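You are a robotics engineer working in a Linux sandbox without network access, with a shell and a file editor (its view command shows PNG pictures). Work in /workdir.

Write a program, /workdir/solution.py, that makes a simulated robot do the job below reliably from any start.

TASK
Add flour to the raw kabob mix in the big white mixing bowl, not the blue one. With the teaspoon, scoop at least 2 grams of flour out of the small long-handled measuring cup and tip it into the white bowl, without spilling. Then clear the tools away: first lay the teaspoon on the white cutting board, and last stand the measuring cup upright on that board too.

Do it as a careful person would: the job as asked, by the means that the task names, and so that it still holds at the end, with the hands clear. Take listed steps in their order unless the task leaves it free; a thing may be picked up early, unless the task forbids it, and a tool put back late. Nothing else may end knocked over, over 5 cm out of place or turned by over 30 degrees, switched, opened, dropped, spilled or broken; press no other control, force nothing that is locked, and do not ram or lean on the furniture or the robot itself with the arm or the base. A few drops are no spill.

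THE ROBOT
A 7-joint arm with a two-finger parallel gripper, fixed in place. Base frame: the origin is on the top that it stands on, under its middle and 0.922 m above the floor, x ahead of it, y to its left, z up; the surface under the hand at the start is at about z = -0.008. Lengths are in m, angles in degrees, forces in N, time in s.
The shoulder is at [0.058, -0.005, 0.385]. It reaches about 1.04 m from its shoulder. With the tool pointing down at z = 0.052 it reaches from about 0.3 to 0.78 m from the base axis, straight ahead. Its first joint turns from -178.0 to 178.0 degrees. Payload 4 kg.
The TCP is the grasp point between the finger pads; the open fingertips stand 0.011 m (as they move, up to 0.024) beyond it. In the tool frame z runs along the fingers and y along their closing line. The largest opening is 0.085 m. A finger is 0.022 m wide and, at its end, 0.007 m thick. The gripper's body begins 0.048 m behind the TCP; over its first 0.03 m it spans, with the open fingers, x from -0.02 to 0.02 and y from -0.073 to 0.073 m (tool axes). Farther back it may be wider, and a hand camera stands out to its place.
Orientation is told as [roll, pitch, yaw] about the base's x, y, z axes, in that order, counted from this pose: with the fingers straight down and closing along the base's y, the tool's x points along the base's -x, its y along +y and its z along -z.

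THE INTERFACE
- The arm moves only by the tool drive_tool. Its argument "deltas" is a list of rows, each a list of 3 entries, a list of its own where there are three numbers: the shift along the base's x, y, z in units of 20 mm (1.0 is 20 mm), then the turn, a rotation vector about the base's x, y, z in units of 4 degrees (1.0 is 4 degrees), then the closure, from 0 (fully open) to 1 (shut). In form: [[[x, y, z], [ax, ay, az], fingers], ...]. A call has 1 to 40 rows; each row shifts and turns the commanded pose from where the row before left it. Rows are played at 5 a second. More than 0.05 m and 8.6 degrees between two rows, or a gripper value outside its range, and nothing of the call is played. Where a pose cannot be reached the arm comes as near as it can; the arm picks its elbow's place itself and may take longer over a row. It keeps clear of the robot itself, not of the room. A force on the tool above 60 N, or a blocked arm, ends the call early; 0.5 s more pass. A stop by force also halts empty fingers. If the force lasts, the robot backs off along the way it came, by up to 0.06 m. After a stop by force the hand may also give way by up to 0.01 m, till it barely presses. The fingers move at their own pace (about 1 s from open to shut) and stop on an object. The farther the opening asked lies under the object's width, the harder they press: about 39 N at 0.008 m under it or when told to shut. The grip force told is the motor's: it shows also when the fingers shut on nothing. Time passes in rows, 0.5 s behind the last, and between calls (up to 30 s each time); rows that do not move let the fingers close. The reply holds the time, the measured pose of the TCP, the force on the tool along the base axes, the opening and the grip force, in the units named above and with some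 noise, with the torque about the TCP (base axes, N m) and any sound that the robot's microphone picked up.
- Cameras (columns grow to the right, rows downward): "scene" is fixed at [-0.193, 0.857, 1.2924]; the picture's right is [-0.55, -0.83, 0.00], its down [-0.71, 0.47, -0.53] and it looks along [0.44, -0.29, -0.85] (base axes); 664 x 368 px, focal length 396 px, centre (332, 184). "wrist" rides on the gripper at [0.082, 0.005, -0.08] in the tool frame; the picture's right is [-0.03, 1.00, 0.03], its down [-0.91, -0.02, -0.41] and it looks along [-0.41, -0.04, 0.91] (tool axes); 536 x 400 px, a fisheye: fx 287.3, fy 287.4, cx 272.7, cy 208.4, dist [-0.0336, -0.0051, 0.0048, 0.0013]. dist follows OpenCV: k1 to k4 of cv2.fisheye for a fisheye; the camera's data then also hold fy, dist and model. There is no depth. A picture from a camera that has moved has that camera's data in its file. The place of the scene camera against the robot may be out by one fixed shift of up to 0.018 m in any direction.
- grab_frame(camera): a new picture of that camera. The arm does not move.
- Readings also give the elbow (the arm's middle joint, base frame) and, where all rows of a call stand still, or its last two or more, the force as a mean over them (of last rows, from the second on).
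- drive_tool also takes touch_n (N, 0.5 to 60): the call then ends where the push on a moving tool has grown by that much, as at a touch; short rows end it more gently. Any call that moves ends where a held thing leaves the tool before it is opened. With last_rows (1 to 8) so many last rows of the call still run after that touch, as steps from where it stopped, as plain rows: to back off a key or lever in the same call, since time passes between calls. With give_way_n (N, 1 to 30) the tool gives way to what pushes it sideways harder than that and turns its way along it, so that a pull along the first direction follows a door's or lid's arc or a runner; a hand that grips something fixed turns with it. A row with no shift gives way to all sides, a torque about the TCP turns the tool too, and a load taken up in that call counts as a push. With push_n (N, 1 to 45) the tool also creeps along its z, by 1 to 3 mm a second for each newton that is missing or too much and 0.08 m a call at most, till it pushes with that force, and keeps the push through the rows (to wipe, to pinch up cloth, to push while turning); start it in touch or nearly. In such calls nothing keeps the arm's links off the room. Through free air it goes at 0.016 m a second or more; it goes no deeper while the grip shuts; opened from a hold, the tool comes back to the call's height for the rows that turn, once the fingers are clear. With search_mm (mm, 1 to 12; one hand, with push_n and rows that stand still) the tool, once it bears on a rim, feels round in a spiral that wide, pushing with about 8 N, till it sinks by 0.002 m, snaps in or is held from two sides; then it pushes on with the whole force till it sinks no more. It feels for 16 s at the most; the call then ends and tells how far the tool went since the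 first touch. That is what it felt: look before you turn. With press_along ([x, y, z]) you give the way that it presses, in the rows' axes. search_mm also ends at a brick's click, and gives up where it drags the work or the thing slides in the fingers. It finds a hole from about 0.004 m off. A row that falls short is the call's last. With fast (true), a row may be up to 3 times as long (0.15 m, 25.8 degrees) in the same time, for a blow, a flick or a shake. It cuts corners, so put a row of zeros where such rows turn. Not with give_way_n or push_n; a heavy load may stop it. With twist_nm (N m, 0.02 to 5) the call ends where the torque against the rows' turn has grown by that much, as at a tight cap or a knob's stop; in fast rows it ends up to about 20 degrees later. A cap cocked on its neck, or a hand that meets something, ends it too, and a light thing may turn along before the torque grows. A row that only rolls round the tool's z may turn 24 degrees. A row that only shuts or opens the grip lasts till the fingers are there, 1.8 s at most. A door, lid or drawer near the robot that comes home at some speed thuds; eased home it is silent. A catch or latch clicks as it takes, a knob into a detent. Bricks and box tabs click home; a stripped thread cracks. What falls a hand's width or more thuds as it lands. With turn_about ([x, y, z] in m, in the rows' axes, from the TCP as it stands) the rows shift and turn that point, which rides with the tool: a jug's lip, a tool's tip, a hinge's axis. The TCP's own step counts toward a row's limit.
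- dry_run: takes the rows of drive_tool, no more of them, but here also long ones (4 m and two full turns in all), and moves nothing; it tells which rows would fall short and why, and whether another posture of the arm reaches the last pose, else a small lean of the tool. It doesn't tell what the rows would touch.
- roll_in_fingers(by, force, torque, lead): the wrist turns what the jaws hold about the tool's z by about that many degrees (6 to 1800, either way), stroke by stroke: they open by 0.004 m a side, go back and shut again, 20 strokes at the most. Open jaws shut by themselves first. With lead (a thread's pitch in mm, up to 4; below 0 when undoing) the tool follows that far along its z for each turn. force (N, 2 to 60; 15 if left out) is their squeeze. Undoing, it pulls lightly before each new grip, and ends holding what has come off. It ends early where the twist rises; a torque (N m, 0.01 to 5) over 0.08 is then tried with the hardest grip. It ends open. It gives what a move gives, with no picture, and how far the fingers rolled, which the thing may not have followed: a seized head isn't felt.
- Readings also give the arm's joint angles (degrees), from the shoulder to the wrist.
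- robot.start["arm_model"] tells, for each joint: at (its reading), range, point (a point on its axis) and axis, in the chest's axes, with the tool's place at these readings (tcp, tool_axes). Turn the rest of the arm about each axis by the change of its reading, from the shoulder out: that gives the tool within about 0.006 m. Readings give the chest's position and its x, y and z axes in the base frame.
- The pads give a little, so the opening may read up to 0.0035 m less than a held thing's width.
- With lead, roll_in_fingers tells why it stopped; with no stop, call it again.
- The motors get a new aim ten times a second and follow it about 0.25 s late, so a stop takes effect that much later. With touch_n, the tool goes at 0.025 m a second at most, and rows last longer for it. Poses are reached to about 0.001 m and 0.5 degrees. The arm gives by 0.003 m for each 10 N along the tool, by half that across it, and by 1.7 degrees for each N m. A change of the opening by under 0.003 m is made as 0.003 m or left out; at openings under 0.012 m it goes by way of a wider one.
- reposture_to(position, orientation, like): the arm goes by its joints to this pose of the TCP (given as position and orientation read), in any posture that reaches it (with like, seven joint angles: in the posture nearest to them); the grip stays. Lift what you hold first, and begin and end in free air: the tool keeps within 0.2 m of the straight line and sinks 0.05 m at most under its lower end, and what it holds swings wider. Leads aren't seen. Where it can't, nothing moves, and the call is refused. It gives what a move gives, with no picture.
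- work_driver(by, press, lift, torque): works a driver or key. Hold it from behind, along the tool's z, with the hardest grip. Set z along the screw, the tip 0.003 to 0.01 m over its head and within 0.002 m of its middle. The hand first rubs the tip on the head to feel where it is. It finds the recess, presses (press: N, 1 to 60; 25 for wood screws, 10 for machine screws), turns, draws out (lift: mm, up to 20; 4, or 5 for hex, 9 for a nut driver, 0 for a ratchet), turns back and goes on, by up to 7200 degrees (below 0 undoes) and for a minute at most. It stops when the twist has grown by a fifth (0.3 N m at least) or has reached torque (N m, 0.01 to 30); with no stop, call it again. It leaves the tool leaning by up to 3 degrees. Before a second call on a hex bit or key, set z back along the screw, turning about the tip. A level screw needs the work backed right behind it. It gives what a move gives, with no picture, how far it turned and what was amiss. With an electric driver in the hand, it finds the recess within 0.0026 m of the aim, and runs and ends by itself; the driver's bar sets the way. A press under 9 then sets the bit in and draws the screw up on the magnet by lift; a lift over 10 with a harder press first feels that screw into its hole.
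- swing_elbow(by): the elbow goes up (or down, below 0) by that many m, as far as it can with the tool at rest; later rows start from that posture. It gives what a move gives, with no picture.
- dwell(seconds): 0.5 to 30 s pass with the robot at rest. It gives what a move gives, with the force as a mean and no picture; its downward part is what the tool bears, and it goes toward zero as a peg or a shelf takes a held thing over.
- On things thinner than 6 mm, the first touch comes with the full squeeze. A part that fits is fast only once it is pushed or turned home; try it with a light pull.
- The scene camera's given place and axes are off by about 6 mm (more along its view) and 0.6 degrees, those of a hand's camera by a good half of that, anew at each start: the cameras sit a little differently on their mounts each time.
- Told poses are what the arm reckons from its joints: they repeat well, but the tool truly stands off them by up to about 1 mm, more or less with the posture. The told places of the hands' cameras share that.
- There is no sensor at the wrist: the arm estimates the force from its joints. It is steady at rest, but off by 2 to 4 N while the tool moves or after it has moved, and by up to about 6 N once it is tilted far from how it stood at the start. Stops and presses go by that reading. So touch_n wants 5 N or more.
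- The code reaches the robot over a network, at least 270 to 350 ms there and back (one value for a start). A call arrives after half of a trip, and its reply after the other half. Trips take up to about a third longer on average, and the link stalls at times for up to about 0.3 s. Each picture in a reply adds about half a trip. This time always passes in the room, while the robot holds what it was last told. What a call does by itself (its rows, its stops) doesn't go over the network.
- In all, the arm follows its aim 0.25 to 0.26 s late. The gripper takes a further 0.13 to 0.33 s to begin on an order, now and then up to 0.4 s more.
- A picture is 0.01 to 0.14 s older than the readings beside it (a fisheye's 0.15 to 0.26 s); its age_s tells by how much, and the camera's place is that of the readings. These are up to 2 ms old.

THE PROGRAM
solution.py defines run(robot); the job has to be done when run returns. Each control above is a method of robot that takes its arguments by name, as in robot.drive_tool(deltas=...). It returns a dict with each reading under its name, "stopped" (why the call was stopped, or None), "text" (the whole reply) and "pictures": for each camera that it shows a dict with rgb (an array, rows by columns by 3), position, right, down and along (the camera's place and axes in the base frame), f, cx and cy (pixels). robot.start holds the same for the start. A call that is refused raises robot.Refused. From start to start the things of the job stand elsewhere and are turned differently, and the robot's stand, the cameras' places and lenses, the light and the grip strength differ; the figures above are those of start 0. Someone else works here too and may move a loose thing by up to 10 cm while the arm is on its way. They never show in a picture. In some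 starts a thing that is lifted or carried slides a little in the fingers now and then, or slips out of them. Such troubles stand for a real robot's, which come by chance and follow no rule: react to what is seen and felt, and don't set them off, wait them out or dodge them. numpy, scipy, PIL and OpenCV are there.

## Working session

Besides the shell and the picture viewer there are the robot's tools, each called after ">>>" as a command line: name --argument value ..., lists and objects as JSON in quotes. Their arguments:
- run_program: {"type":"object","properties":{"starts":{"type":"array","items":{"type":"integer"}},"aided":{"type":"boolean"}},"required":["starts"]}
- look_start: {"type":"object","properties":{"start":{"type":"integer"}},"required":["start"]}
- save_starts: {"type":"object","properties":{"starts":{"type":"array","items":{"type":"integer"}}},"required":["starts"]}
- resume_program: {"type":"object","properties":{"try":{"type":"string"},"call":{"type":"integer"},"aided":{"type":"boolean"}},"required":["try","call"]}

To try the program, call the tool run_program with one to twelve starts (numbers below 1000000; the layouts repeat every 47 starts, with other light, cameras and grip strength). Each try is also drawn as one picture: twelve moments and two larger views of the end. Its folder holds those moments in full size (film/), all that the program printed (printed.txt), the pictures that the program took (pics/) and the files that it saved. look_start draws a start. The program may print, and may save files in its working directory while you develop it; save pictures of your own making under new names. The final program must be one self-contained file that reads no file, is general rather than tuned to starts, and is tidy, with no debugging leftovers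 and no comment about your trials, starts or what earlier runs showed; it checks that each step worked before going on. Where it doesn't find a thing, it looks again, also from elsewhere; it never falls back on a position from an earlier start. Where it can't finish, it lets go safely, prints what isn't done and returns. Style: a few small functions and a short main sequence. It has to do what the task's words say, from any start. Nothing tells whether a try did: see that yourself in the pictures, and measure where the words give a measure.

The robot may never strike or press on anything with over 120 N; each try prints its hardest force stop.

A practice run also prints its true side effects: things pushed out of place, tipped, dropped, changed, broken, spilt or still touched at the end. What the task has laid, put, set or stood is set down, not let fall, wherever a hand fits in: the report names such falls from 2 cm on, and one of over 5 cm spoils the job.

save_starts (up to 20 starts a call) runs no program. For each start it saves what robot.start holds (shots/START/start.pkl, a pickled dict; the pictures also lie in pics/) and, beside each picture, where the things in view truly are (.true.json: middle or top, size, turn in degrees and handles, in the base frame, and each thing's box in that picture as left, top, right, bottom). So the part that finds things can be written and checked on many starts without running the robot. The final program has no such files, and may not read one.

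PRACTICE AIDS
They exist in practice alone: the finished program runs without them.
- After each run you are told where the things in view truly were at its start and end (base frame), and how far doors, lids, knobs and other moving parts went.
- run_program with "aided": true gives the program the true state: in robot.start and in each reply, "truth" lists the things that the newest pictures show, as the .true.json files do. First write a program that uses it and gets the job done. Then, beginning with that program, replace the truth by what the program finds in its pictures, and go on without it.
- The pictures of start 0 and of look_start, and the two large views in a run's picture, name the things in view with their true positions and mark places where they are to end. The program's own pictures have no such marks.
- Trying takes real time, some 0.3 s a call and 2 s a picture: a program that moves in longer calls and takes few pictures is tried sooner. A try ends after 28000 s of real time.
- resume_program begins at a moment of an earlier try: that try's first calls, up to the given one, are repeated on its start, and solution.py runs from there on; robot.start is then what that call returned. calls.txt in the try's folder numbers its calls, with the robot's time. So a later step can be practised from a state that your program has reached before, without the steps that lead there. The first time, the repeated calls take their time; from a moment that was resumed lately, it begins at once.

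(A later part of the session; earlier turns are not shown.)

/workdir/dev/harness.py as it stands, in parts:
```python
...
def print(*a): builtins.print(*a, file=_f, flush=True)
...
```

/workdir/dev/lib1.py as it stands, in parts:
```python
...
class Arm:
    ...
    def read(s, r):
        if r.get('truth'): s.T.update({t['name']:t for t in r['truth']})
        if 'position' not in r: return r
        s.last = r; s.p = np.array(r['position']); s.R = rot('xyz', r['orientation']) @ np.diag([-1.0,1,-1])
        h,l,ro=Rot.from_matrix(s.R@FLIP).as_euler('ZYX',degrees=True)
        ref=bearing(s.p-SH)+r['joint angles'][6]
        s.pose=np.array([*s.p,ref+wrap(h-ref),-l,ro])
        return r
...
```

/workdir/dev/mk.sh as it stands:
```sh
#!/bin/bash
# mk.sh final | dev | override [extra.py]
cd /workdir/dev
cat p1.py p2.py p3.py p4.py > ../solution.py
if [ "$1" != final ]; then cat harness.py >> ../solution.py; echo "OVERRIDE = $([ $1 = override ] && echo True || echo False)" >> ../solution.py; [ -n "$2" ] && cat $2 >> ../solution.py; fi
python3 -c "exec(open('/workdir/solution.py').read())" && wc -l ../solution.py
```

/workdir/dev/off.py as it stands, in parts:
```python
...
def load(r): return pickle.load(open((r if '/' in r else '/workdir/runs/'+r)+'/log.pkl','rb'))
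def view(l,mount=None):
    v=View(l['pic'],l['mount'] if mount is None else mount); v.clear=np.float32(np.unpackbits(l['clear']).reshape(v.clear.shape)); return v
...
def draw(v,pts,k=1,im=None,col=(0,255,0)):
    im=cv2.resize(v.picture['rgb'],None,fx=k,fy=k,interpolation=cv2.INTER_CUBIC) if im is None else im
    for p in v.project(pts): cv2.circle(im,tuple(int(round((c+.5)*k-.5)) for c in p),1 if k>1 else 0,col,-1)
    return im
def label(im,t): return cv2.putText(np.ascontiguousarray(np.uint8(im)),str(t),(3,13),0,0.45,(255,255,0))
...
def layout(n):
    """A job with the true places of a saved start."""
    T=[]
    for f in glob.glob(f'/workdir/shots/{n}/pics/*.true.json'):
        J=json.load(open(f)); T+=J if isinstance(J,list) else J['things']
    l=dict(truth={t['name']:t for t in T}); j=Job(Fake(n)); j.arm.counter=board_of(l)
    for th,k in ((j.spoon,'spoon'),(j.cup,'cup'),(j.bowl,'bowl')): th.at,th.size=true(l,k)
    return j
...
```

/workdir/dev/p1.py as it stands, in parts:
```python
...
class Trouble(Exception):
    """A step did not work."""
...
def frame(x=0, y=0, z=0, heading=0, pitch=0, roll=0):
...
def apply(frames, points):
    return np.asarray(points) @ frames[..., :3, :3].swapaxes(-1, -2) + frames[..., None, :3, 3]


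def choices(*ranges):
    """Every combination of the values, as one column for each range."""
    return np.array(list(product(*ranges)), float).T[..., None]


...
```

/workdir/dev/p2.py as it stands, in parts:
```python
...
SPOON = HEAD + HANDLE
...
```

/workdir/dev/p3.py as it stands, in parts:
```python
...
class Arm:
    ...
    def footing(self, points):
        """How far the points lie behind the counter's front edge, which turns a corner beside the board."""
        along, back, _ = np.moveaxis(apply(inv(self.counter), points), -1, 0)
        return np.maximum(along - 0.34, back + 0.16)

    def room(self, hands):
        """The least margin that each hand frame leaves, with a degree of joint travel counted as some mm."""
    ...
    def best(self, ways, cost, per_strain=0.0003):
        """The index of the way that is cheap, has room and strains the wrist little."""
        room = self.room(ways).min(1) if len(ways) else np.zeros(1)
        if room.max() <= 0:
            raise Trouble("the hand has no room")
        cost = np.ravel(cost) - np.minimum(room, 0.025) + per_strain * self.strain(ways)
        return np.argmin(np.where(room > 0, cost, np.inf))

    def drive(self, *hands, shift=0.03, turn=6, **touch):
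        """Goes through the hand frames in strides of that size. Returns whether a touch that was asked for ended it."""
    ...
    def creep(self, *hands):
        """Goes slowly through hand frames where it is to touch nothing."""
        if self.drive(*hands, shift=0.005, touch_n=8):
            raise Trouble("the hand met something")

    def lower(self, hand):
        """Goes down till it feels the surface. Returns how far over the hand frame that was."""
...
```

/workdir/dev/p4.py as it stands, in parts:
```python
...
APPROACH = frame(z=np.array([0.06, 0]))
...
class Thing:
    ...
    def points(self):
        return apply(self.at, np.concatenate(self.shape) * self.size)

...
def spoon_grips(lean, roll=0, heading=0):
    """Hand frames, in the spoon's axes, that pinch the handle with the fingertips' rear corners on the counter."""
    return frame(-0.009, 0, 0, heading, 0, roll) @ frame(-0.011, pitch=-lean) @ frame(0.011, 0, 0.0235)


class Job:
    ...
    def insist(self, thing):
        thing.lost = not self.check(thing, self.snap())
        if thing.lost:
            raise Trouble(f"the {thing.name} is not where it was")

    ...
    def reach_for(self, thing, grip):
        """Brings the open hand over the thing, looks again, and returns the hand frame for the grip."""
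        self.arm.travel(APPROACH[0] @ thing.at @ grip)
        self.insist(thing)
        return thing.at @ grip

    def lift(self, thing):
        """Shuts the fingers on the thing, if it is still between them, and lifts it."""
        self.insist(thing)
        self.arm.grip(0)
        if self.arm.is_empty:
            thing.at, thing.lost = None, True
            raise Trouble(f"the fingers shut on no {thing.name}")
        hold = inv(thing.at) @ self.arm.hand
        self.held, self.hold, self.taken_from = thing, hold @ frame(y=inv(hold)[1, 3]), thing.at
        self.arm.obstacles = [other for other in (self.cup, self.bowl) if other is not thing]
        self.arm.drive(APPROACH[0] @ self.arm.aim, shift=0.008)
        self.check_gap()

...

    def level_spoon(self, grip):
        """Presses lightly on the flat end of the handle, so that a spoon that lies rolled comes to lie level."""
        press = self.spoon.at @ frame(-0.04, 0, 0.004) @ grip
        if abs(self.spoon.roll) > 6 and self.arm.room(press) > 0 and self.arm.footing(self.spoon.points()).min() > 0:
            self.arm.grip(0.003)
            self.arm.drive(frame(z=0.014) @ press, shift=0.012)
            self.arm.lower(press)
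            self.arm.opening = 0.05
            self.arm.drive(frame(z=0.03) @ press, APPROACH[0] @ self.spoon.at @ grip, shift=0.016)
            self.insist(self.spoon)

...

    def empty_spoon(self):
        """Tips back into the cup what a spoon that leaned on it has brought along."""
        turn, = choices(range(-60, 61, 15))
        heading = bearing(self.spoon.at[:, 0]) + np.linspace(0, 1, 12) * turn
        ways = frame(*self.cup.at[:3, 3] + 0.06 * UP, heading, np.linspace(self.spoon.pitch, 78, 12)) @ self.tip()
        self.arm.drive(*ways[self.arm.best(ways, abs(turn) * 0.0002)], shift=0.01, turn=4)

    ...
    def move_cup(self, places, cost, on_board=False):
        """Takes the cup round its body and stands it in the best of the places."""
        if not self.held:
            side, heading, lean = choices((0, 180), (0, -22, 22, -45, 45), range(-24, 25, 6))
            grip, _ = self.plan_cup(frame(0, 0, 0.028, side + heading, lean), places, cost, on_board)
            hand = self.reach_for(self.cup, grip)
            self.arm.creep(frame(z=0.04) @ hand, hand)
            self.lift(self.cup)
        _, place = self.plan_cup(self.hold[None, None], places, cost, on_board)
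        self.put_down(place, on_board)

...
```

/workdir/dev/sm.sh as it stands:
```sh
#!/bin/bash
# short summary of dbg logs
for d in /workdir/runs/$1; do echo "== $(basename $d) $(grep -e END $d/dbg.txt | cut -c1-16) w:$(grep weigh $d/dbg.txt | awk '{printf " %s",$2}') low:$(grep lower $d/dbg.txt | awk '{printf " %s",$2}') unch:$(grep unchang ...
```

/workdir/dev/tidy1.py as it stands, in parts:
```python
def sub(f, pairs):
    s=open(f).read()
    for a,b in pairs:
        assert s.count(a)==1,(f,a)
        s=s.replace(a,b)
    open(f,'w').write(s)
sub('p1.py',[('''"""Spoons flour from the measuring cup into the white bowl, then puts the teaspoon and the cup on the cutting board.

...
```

```bash
cd /workdir; dev/sm.sh '031*'; cd dev; cat > ends.py <<'EOF'
import sys,glob,cv2,numpy as np
ims=[]
for d in sorted(glob.glob('/workdir/runs/'+sys.argv[1])):
    f=sorted(glob.glob(d+'/film/*'))
    ims.append((d,f))
print(ims[0][1][-4:])
EOF
python3 ends.py '031*'
```

```text
== 031_start188 END 253.2 6.4809 w: 3.46 3.02 low: 0.8 0.6 0.1 unch: 0.99 0.96 z: -0.0081 {}
== 031_start189 END 349.8 4.4899 w: 2.57 0.47 1.45 low: 0.3 0.1 0.4 0.5 0.8 unch: 0.98 0.96 z: -0.0099 {}
== 031_start191 END 258.8 4.3080 w: 2.66 1.65 low: 0.1 -1.1 0.5 unch: 0.99 0.94 z: -0.0084 {}
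== 031_start192 END 390.6 3.9083 w: 2.81 1.1 low: 0.8 2.6 -0.3 0.8 0.5 18.6 unch: 0.94 0.98 z: -0.0077 {}
 1    #8 take_spoon/reach_for/insist     check teaspoon False [0.04] (array([ 0.38 , -0.084]), 1.005) 0
 1    #8 take_spoon/reach_for/insist Trouble: the teaspoon is not where it was
 1    #19 add_flour/turn_spoon/put_down     check teaspoon False [0.07] (array([ 0.39, -0.03]), 1.014) 0
== 031_start193 END 273.1 4.3851 w: 2.99 1.4 low: 0.8 0.4 0.5 unch: 0.99 0.93 z: -0.0093 {}
== 031_start196 END 268.7 5.4392 w: 2.96 2.48 low: 0.0 0.9 -0.3 unch: 0.97 0.98 z: -0.0092 {}
== 031_start197 END 376.0 4.3240 w: 2.94 1.38 low: 1.0 3.1 1.1 0.5 0.2 unch: 1.0 0.95 z: -0.0022 {}
 1    #9 take_spoon/lift/insist     check teaspoon False [0.07] (array([0.374, 0.029]), 1.003) 2
 1    #9 take_spoon/lift/insist Trouble: the teaspoon is not where it was
 1    #14 take_spoon/lift/insist     STOPPED drive_tool stopped in row 4: the held thing left the tool; the commanded pose is now the measured on
 1    #29 attempt/lay_spoon/put_down     check teaspoon False [0.02] (array([-0.11, -0.12]), 1.003) -14
== 031_start201 END 264.4 3.2516 w: 2.31 0.95 low: 0.5 1.2 0.5 unch: 0.98 0.94 z: -0.0023 {}
== 031_start203 END 264.6 4.0995 w: 2.55 1.55 low: 1.8 0.9 0.6 unch: 0.96 0.94 z: -0.0098 {}
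== 031_start210 END 348.0 4.6887 w: 2.9 1.79 low: 1.2 0.1 -2.9 0.8 -0.6 -0.1 unch: 0.98 0.78 z: -0.0016 {}
 1    #12 take_spoon/level_spoon/insist     check teaspoon False [0.05] (array([ 0.33 , -0.002]), 0.987) 7
 1    #12 take_spoon/level_spoon/insist Trouble: the teaspoon is not where it was
== 031_start213 END 370.5 3.9877 w: 2.63 1.36 low: 0.2 0.3 1.6 0.5 -0.4 0.3 unch: 0.99 0.96 z: -0.0101 {}
 1    #9 take_spoon/lift/insist     STOPPED drive_tool stopped in row 8: the held thing left the tool; the commanded pose is now the measured one
== 031_start31 END 316.8 3.5788 w: 2.59 0.98 low: 0.9 0.1 0.9 1.2 0.8 unch: 0.98 0.37 z: -0.0019 {}
['/workdir/runs/031_start188/film/08_159s.png', '/workdir/runs/031_start188/film/09_194s.png', '/workdir/runs/031_start188/film/10_219s.png', '/workdir/runs/031_start188/film/11_253s.png']
```

```bash
cd /workdir/dev && python3 - <<'EOF'
from off import *
ims=[]
for r,ids in (('031_start192',[18,19,20]),('031_start197',[28,29,30])):
    L=load(r)
    for i in ids:
        l=L[i]; v=view(l); at,s=l['est']['teaspoon']
        ims.append(label(draw(v,apply(at,np.concatenate(SPOON)*s)),'%s %d %s'%(r,i,l['tag'])))
cv2.imwrite('m.png',np.vstack([np.hstack(ims[:3]),np.hstack(ims[3:])])[...,::-1])
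EOF
grep -A12 '^#19' ../runs/031_start192/dbg.txt | cut -c1-150;  grep -A8 '^#29' ../runs/031_start197/dbg.txt | cut -c1-150; ls ../runs/029_start164; cat x_cal.py
```

```text
#19 add_flour/turn_spoon/put_down 207.6 [ 10  88 -36  28  -9  74  55] 0.0853
    check teaspoon False [0.07] (array([ 0.39, -0.03]), 1.014) 0
#20 put_down/seek/look_at 212.8 [ 24  58  -1  50 -23  70  55] 0.0853
#21 put_down/seek/look_at 219.5 [ 34  36  -1 119   3 -12  -1] 0.0853
#22 put_down/seek/look_at 225.1 [ 49  57   2  53  23  68 -54] 0.0853
    spot teaspoon True [0.34 0.13 0.12] (array([ 0.398, -0.029]), 0.991) 0
    best take_spoon room 17 [[-64.0, 16.0, 87.0], [-82.0, 14.0, 106.0]]
#23 take_spoon/reach_for/insist 238.0 [ 24  61 -10  83 -40  11  68] 0.0853
    check teaspoon True [0.38] (array([ 0.398, -0.029]), 0.981) 10
    lower -0.3
#24 take_spoon/level_spoon/insist 248.2 [ 23  61 -11  82 -37  12  67] 0.05
    check teaspoon True [0.32] (array([ 0.397, -0.029]), 0.984) -1
    lower 0.8
#29 attempt/lay_spoon/put_down 305.7 [ 56  80 -58  53  43  45  39] 0.0851
    check teaspoon False [0.02] (array([-0.11, -0.12]), 1.003) -14
#30 put_down/seek/look_at 312.0 [ 75  64  -2  36 -19  74  33] 0.0851
#31 put_down/seek/look_at 318.4 [ 84  40  -1 108  -1  -4   2] 0.0851
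#32 put_down/seek/look_at 323.4 [84 57  0 45  6 66 -5] 0.0851
    spot teaspoon True [0.5  0.21 0.15] (array([-0.103, -0.11 ]), 0.996) -14
#33 get_ready/see_board/look_at 332.9 [ 84  62   2  33   2  74 -17] 0.0851
#34 get_ready/see_board/look_at 336.0 [ 72  47   1  64   4  57 -19] 0.0851
    best plan_cup room 9 [[-0.0, 65.0, -22.0], [-0.0, 73.0, 16.0]]
calls.txt
dbg.txt
film
film.png
log.pkl
pics
printed.txt
solution.py
AMPLE_GRAMS = 2.9
def _run(robot):
    j = Job(robot); j.attempt(j.survey)
    fake = Thing("fake", BOWL, [0], 1); fake.at = j.spoon.at; real = j.bowl; way, check = j.way_to_pour, j.check
    def way2():
        j.bowl = fake
        try: return way()
        finally: j.bowl = real
    j.way_to_pour = way2; j.check = lambda t, v: t is real or check(t, v)
    j.attempt(j.add_flour, j.cup, j.spoon); builtins.print('ESTIMATE', round(j.grams, 2))
```

View /workdir/dev/m.png

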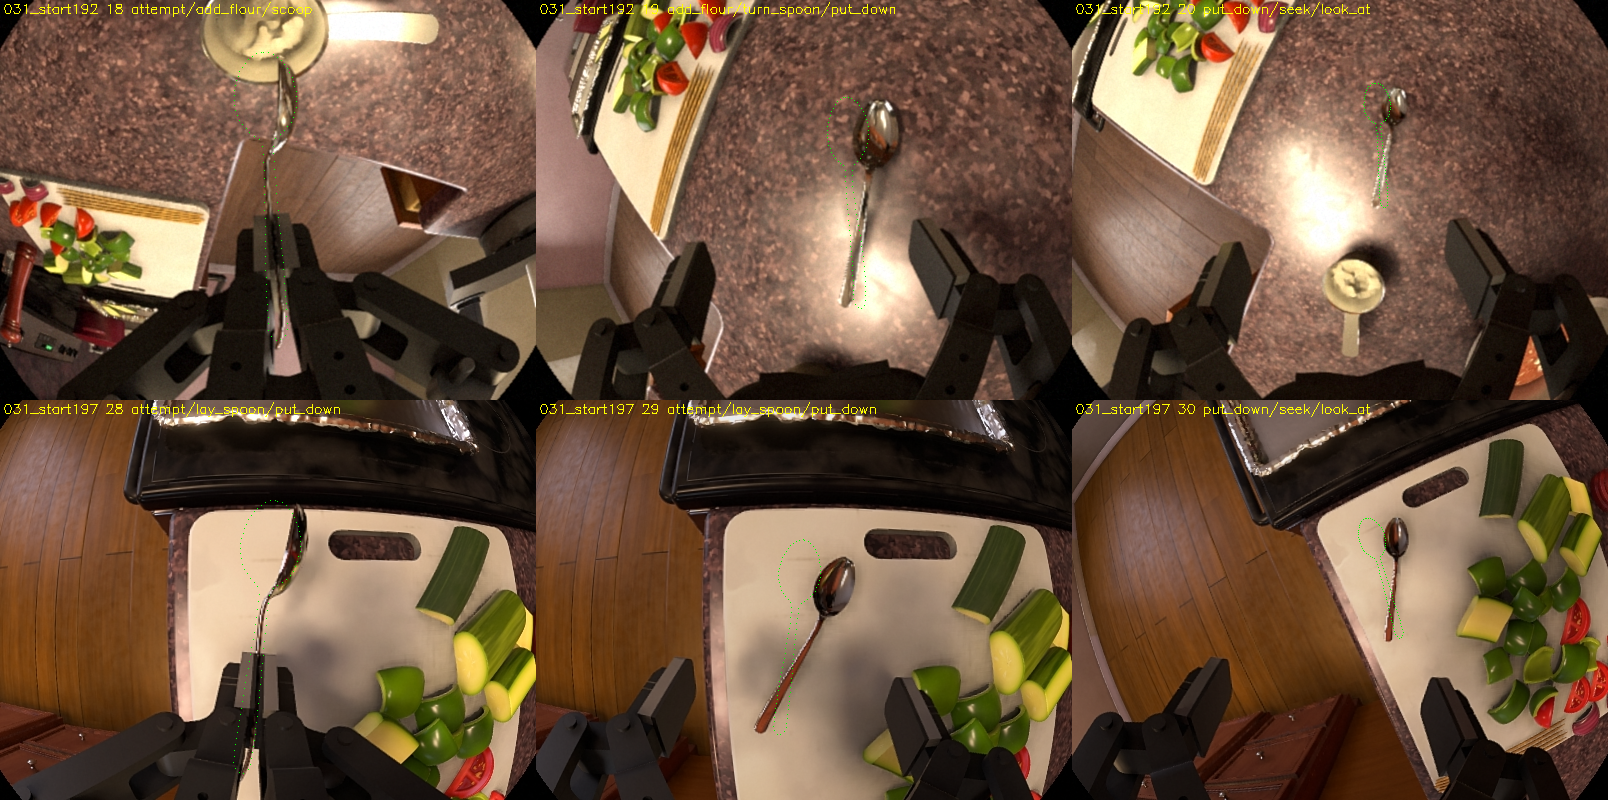

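```bash
cd /workdir; sed -n '/^#12/,/^#19/p' runs/031_start192/dbg.txt | cut -c1-130; echo; sed -n '/^#13/,/^#29/p' runs/031_start197/dbg.txt | cut -c1-130
```

```text
#12 take_spoon/reach_for/insist 109.2 [ 16  72   0  50 -32  61 104] 0.0853
    check teaspoon True [0.34] (array([ 0.47 , -0.066]), 1.012) -14
    lower 0.8
#13 take_spoon/lift/insist 118.2 [ 15  78  -2  48 -32  57 105] 0.0241
    check teaspoon True [0.34] (array([ 0.471, -0.066]), 1.014) -18
    best scoop room 26 [[-43.0, 46.0, -67.0], [25.0, 87.0, -135.0]]
#14 attempt/add_flour/scoop 137.9 [ 18  53  -2  84 -40  46 -69] 0.0071
    hold [0.33] [-1.   0.1  1.1] [2.9 1.9 1.8] None None
#15 add_flour/scoop/insist 137.9 [ 18  53  -2  84 -40  46 -69] 0.0071
    check measuring cup True [0.44] (array([ 0.436, -0.178]), 1.009) 0
    best way_to_pour room 30 [[31.0, 85.0, -128.0], [-85.0, 35.0, -53.0]]
#16 attempt/add_flour/pour 160.3 [ 48  61  38  73   2  43 -81] 0.0071
    hold [0.38] [-6.1  1.2  1.5] [ 2.8 -0.2  0.9] None None
    check white bowl True [0.4] (array([ 0.71 , -0.156]), 0.983) 0
#17 attempt/add_flour/pour 173.7 [ 48  61  38  72   3  44 -82] 0.0071
    weigh 2.81
    best scoop room 31 [[-23.0, 72.0, -40.0], [67.0, 41.0, -143.0]]
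    REFUSED reposture_to it found no way there; nothing moved
#18 attempt/add_flour/scoop 185.9 [ 22  59  -1  65 -22  72 -41] 0.0027
    hold [0.23] [-2.4  1.4  1.5] [3.5 0.5 2.3] None None
    best turn_spoon room 12 [[-46.0, 78.0, 65.0], [-63.0, 25.0, 102.0]]
    lower 2.6
#19 add_flour/turn_spoon/put_down 207.6 [ 10  88 -36  28  -9  74  55] 0.0853

#13 take_spoon/reach_for/insist 120.7 [ 45  79  -2  28 -17  59  84] 0.0851
    check teaspoon True [0.25] (array([0.292, 0.063]), 1.009) -2
    lower 3.1
#14 take_spoon/lift/insist 129.3 [ 45  85  -3  25 -17  56  85] 0.0244
    check teaspoon True [0.28] (array([0.292, 0.063]), 1.003) 0
    best scoop room 24 [[40.0, 76.0, 59.0], [-35.0, 50.0, 120.0]]
    STOPPED drive_tool stopped in row 4: the held thing left the tool; the commanded pose is now the measured one [44.4, 70.4, -3.
Trouble: stopped in row 4: the held thing left the tool; the commanded pose is now the measured one
#15 get_ready/seek/look_at 146.1 [ 40  64   0  39 -26  70  55] 0.0851
#16 get_ready/seek/look_at 152.4 [ 52  41  -1 104  13  -2 -12] 0.0851
#17 get_ready/seek/look_at 157.4 [ 65  62   1  42  25  68 -54] 0.0851
    spot teaspoon True [0.3  0.12 0.12] (array([0.322, 0.051]), 1.0) 0
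    best take_spoon room 7 [[-34.0, 66.0, 93.0], [-34.0, 64.0, 94.0]]
#18 take_spoon/reach_for/insist 171.7 [ 37  83  -3  24 -30  66  92] 0.0851
    check teaspoon True [0.23] (array([0.322, 0.052]), 0.998) -5
    lower 1.1
#19 take_spoon/lift/insist 180.5 [ 37  90  -4  20 -30  64  93] 0.0241
    check teaspoon True [0.28] (array([0.322, 0.052]), 1.003) -14
    best scoop room 17 [[26.0, 81.0, 70.0], [-60.0, 41.0, 126.0]]
#20 attempt/add_flour/scoop 193.6 [46 72  2 34 24 80 71] 0.007
    hold [0.33] [0.1 0.3 2.7] [ 1.4 -1.4 -3.5] None None
#21 add_flour/scoop/insist 193.6 [46 72  2 34 24 80 71] 0.007
    check measuring cup True [0.55] (array([ 0.485, -0.054]), 1.001) 0
    best way_to_pour room 25 [[-56.0, 45.0, 117.0], [57.0, 53.0, 56.0]]
#22 attempt/add_flour/pour 215.7 [-29  55 -38  96 -13  16  80] 0.007
    hold [0.48] [-0.6  0.   2.4] [ 1.9 -0.2 -1.3] None None
    check white bowl True [0.45] (array([ 0.756, -0.143]), 1.0) 0
#23 attempt/add_flour/pour 228.7 [-28  54 -37  96 -15  16  82] 0.007
    weigh 2.94
    best scoop room 24 [[-26.0, 80.0, -74.0], [46.0, 57.0, -114.0]]
    REFUSED reposture_to it found no way there; nothing moved
#24 attempt/add_flour/scoop 244.7 [ 29  73  -2  32 -24  80 -74] 0.007
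    hold [0.39] [-0.   0.   3.2] [ 3.4 -1.6  0.3] None None
#25 add_flour/scoop/insist 244.7 [ 29  73  -2  32 -24  80 -74] 0.007
    check measuring cup True [0.47] (array([ 0.485, -0.055]), 1.001) 0
    best way_to_pour room 19 [[46.0, 59.0, -110.0], [-70.0, 35.0, -55.0]]
#26 attempt/add_flour/pour 267.1 [ 55  63  38  69   6  46 -84] 0.007
    hold [0.45] [-3.4  0.4  2.8] [ 2.1  1.6 -1.5] None None
    check white bowl True [0.43] (array([ 0.755, -0.141]), 1.0) 0
#27 attempt/add_flour/pour 280.3 [ 55  63  38  69   7  46 -84] 0.003
    weigh 1.38
    best lay_spoon room 32 [[-36.0, 44.0, 79.0], [-39.0, 40.0, 83.0]]
#28 attempt/lay_spoon/put_down 290.9 [ 56  80 -58  53  43  45  39] 0.003
    unchanged 1.0 11824
    lower 0.5
#29 attempt/lay_spoon/put_down 305.7 [ 56  80 -58  53  43  45  39] 0.0851
```

```bash
cd /workdir/dev && cat > tr.py <<'EOF'
import glob,re
rows=[]
for d in sorted(glob.glob('/workdir/runs/0[23]*')+glob.glob('/workdir/runs/018*')):
    try: T=open(d+'/dbg.txt').read().split('\n')
    except: continue
    cur=None; r1=None; lev=False
    for i,l in enumerate(T):
        if l.startswith('#'):
            tag=l.split()[1]; gap=float(l.split()[-1])
            if tag=='take_spoon/reach_for/insist' and 'True' in T[i+1]: r1=T[i+1].split()[-1]; lev=False
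            if 'level_spoon' in tag: lev=T[i+1].split()[-1]
            if tag=='take_spoon/lift/insist' and 'True' in T[i+1]:
                cur=[d[-13:].lstrip('s/'),l.split()[0],r1,lev,int(T[i+1].split()[-1]),[]]; rows.append(cur)
            elif cur and gap<0.02: cur[5].append(round(gap*1000,1))
            else: cur=None
rows=[r for r in rows if r[5]]
rows.sort(key=lambda r:-abs(r[4]))
for r in rows:
    if abs(r[4])>=6 or min(r[5])<4: print(*r)
print(len(rows), sorted(r[5][0] for r in rows))
EOF
python3 tr.py
```

```text
031_start192 #13 -14 False -18 [7.1, 7.1, 7.1, 7.1, 2.7]
030_start27 #24 -5 False -15 [7.1]
031_start197 #19 -5 False -14 [7.0, 7.0, 7.0, 7.0, 7.0, 7.0, 7.0, 3.0, 3.0]
023_start31 #43 6 False 11 [2.4]
022_start108 #15 -17 11 10 [7.0, 7.0, 6.7, 6.4, 6.4]
023_start74 #30 4 False 10 [6.7]
ns/020_start4 #9 -6 False -8 [7.2, 7.2]
ns/020_start4 #20 12 12 8 [7.2, 7.2, 7.2, 7.2, 7.2]
021_start27 #25 -7 3 8 [6.4, 6.4, 6.0, 6.0]
023_start74 #19 6 False 8 [6.7, 6.7, 6.7, 6.7, 6.7, 6.7, 6.7, 6.7]
022_start96 #28 2 False 7 [7.2, 7.2, 6.8, 6.8, 6.5]
030_start74 #15 3 False 7 [7.3, 7.3, 6.7, 6.7, 6.7, 6.7, 6.7, 6.7, 6.7]
031_start31 #17 5 False 7 [7.3, 7.3, 7.3, 7.3, 6.6]
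022_start114 #14 0 False 6 [6.7, 6.7, 6.7, 6.7, 6.7]
90 [2.4, 6.4, 6.4, 6.6, 6.7, 6.7, 6.7, 6.7, 6.7, 6.7, 6.7, 6.8, 6.8, 6.8, 6.8, 6.8, 6.9, 6.9, 6.9, 6.9, 6.9, 6.9, 6.9, 7.0, 7.0, 7.0, 7.0, 7.0, 7.0, 7.0, 7.1, 7.1, 7.1, 7.1, 7.1, 7.1, 7.1, 7.1, 7.1, 7.1, 7.1, 7.1, 7.1, 7.1, 7.1, 7.1, 7.2, 7.2, 7.2, 7.2, 7.2, 7.2, 7.2, 7.2, 7.2, 7.2, 7.2, 7.2, 7.2, 7.2, 7.2, 7.2, 7.2, 7.2, 7.2, 7.2, 7.2, 7.2, 7.2, 7.2, 7.2, 7.2, 7.2, 7.2, 7.3, 7.3, 7.3, 7.3, 7.3, 7.3, 7.3, 7.3, 7.3, 7.3, 7.3, 7.3, 7.3, 7.3, 7.3, 7.3]
```

```bash
cd /workdir/dev && for i in 1 2 3 4; do cp p$i.py old/p${i}_r31.py; done; python3 - <<'EOF'
exec(open('tidy1.py').read().split("sub('p1.py'")[0])
s=open('p4.py').read()
i=s.index('    def level_spoon'); k=s.index('    def empty_spoon')
s=s[:i]+'''    def level_spoon(self, grip, grips):
        """If the spoon lies rolled, presses lightly on the flat end of its handle. Returns whether it did."""
        presses = self.spoon.at @ frame(-0.04, 0, 0.004) @ grips[:, 0]
        change = np.where(self.arm.room(presses) > 0, abs(grips - grip).max((1, 2, 3)), 1)
        if abs(self.spoon.roll) < 6 or change.min() > 0.5 or self.arm.footing(self.spoon.points()).min() < 0:
            return False
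        above, press = APPROACH[0] @ self.spoon.at @ grip, presses[change.argmin()]
        self.arm.drive(above, shift=0.016)
        self.arm.grip(0.003)
        self.arm.drive(frame(z=0.014) @ press, shift=0.012)
        self.arm.lower(press)
        self.arm.opening = 0.05
        self.arm.drive(frame(z=0.03) @ press, above, shift=0.016)
        self.insist(self.spoon)
        return True

    def straddle_spoon(self, grip):
        """Lowers the half-open fingers round the handle and sees that it is still between them."""
        self.arm.grip(0.024)
        self.arm.drive(frame(z=0.018) @ self.spoon.at @ grip, shift=0.012)
        if self.spoon.leans:
            self.arm.creep(self.spoon.at @ grip)
        elif self.arm.lower(self.spoon.at @ grip) > 0.005:
            raise Trouble("the fingers came down on something")
        self.arm.drive(frame(z=0.0007) @ self.arm.aim)
        self.insist(self.spoon)

    def take_spoon(self):
        """Takes the spoon from behind with a leaning hand or, where the arm cannot do that, in any way."""
        lean, roll, heading = choices(range(4, 41, 4), (0, -4, 4, -10, 10), (0, 180))
        grips = frame(z=-0.007 * self.spoon.leans) @ spoon_grips(lean, roll, heading)
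        awkward = (lean < 24) | (abs(roll) > 4) | (heading > 0)
        cost = 0.2 * awkward + 0.001 * abs(lean - np.where(awkward, 16, 32)) + 0.003 * abs(roll)
        grip = grips[self.arm.best(APPROACH @ self.spoon.at @ grips, cost), 0]
        self.reach_for(self.spoon, grip)
        self.level_spoon(grip, grips)
        self.straddle_spoon(grip)
        if self.level_spoon(grip, grips):
            self.straddle_spoon(grip)
        self.lift(self.spoon)
        if self.spoon.leans:
            self.empty_spoon()

'''+s[k:]
open('p4.py','w').write(s)
sub('p4.py',[('''        """Shuts the fingers on the thing, if it is still between them, and lifts it."""
        self.insist(thing)
''','''        """Shuts the fingers on the thing between them and lifts it."""
'''),('''            self.arm.creep(frame(z=0.04) @ hand, hand)
''','''            self.arm.creep(frame(z=0.04) @ hand, hand)
            self.insist(self.cup)
''')])
EOF
python3 - <<'EOF'
from off import *
L=load('031_start192'); l=L[13]; j=layout(4); j.arm.counter=l['counter']
for t in (j.spoon,j.cup,j.bowl): t.at,t.size=l['est'][t.name]
g=inv(j.spoon.at)@l['hand']; print(np.degrees(np.arcsin(g[2,0])), j.arm.footing(j.spoon.points()).min())
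for lean in range(4,41,4): print(lean, j.arm.room(j.spoon.at@frame(-0.04,0,0.004)@spoon_grips(lean)).round(3), end='; ')
EOF
cat mkres.py; ./mk.sh dev
```

```text
27.999999999999996 0.10044477229016299
4 0.023; 8 0.024; 12 0.024; 16 0.016; 20 0.007; 24 -0.001; 28 -0.01; 32 -0.018; 36 -0.027; 40 -0.036; """mkres.py RUN INDEX [python lines]: writes x_res.py, which restores the job's state of that logged picture."""
from off import *
l=load(sys.argv[1])[int(sys.argv[2])]
A=lambda x:'None' if x is None else 'np.array(%r)'%np.array(x).tolist()
s='''
def _survey(j):
    j.mount, j.arm.counter, j.hold = %s, %s, %s
'''%(A(l['mount']),A(l['counter']),A(l['hold']))
for k,n in (('spoon','teaspoon'),('cup','measuring cup'),('bowl','white bowl')):
    s+='    j.%s.at, j.%s.size, j.%s.lost = %s, %r, False\n'%(k,k,k,A(l['est'][n][0]),float(l['est'][n][1]))
    if l['held']==n: s+='    j.held, j.taken_from, j.arm.opening = j.%s, None, 0\n'%k
for t in sys.argv[3:]: s+='    '+t+'\n'
s+='Job.survey = _survey\n'
s+='_init = _Robot.__init__\ndef _init2(s, r):\n    _init(s, r); s.start = {**r.drive_tool(deltas=[[[0,0,0],[0,0,0],%d]]), "pictures": r.grab_frame(camera="wrist")["pictures"], "arm_model": %r}\n_Robot.__init__ = _init2\n'%(bool(l['held']),Fake(int(sys.argv[1].split('start')[1])%47).start['arm_model'])
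open('x_res.py','w').write(s)
1093 ../solution.py
```

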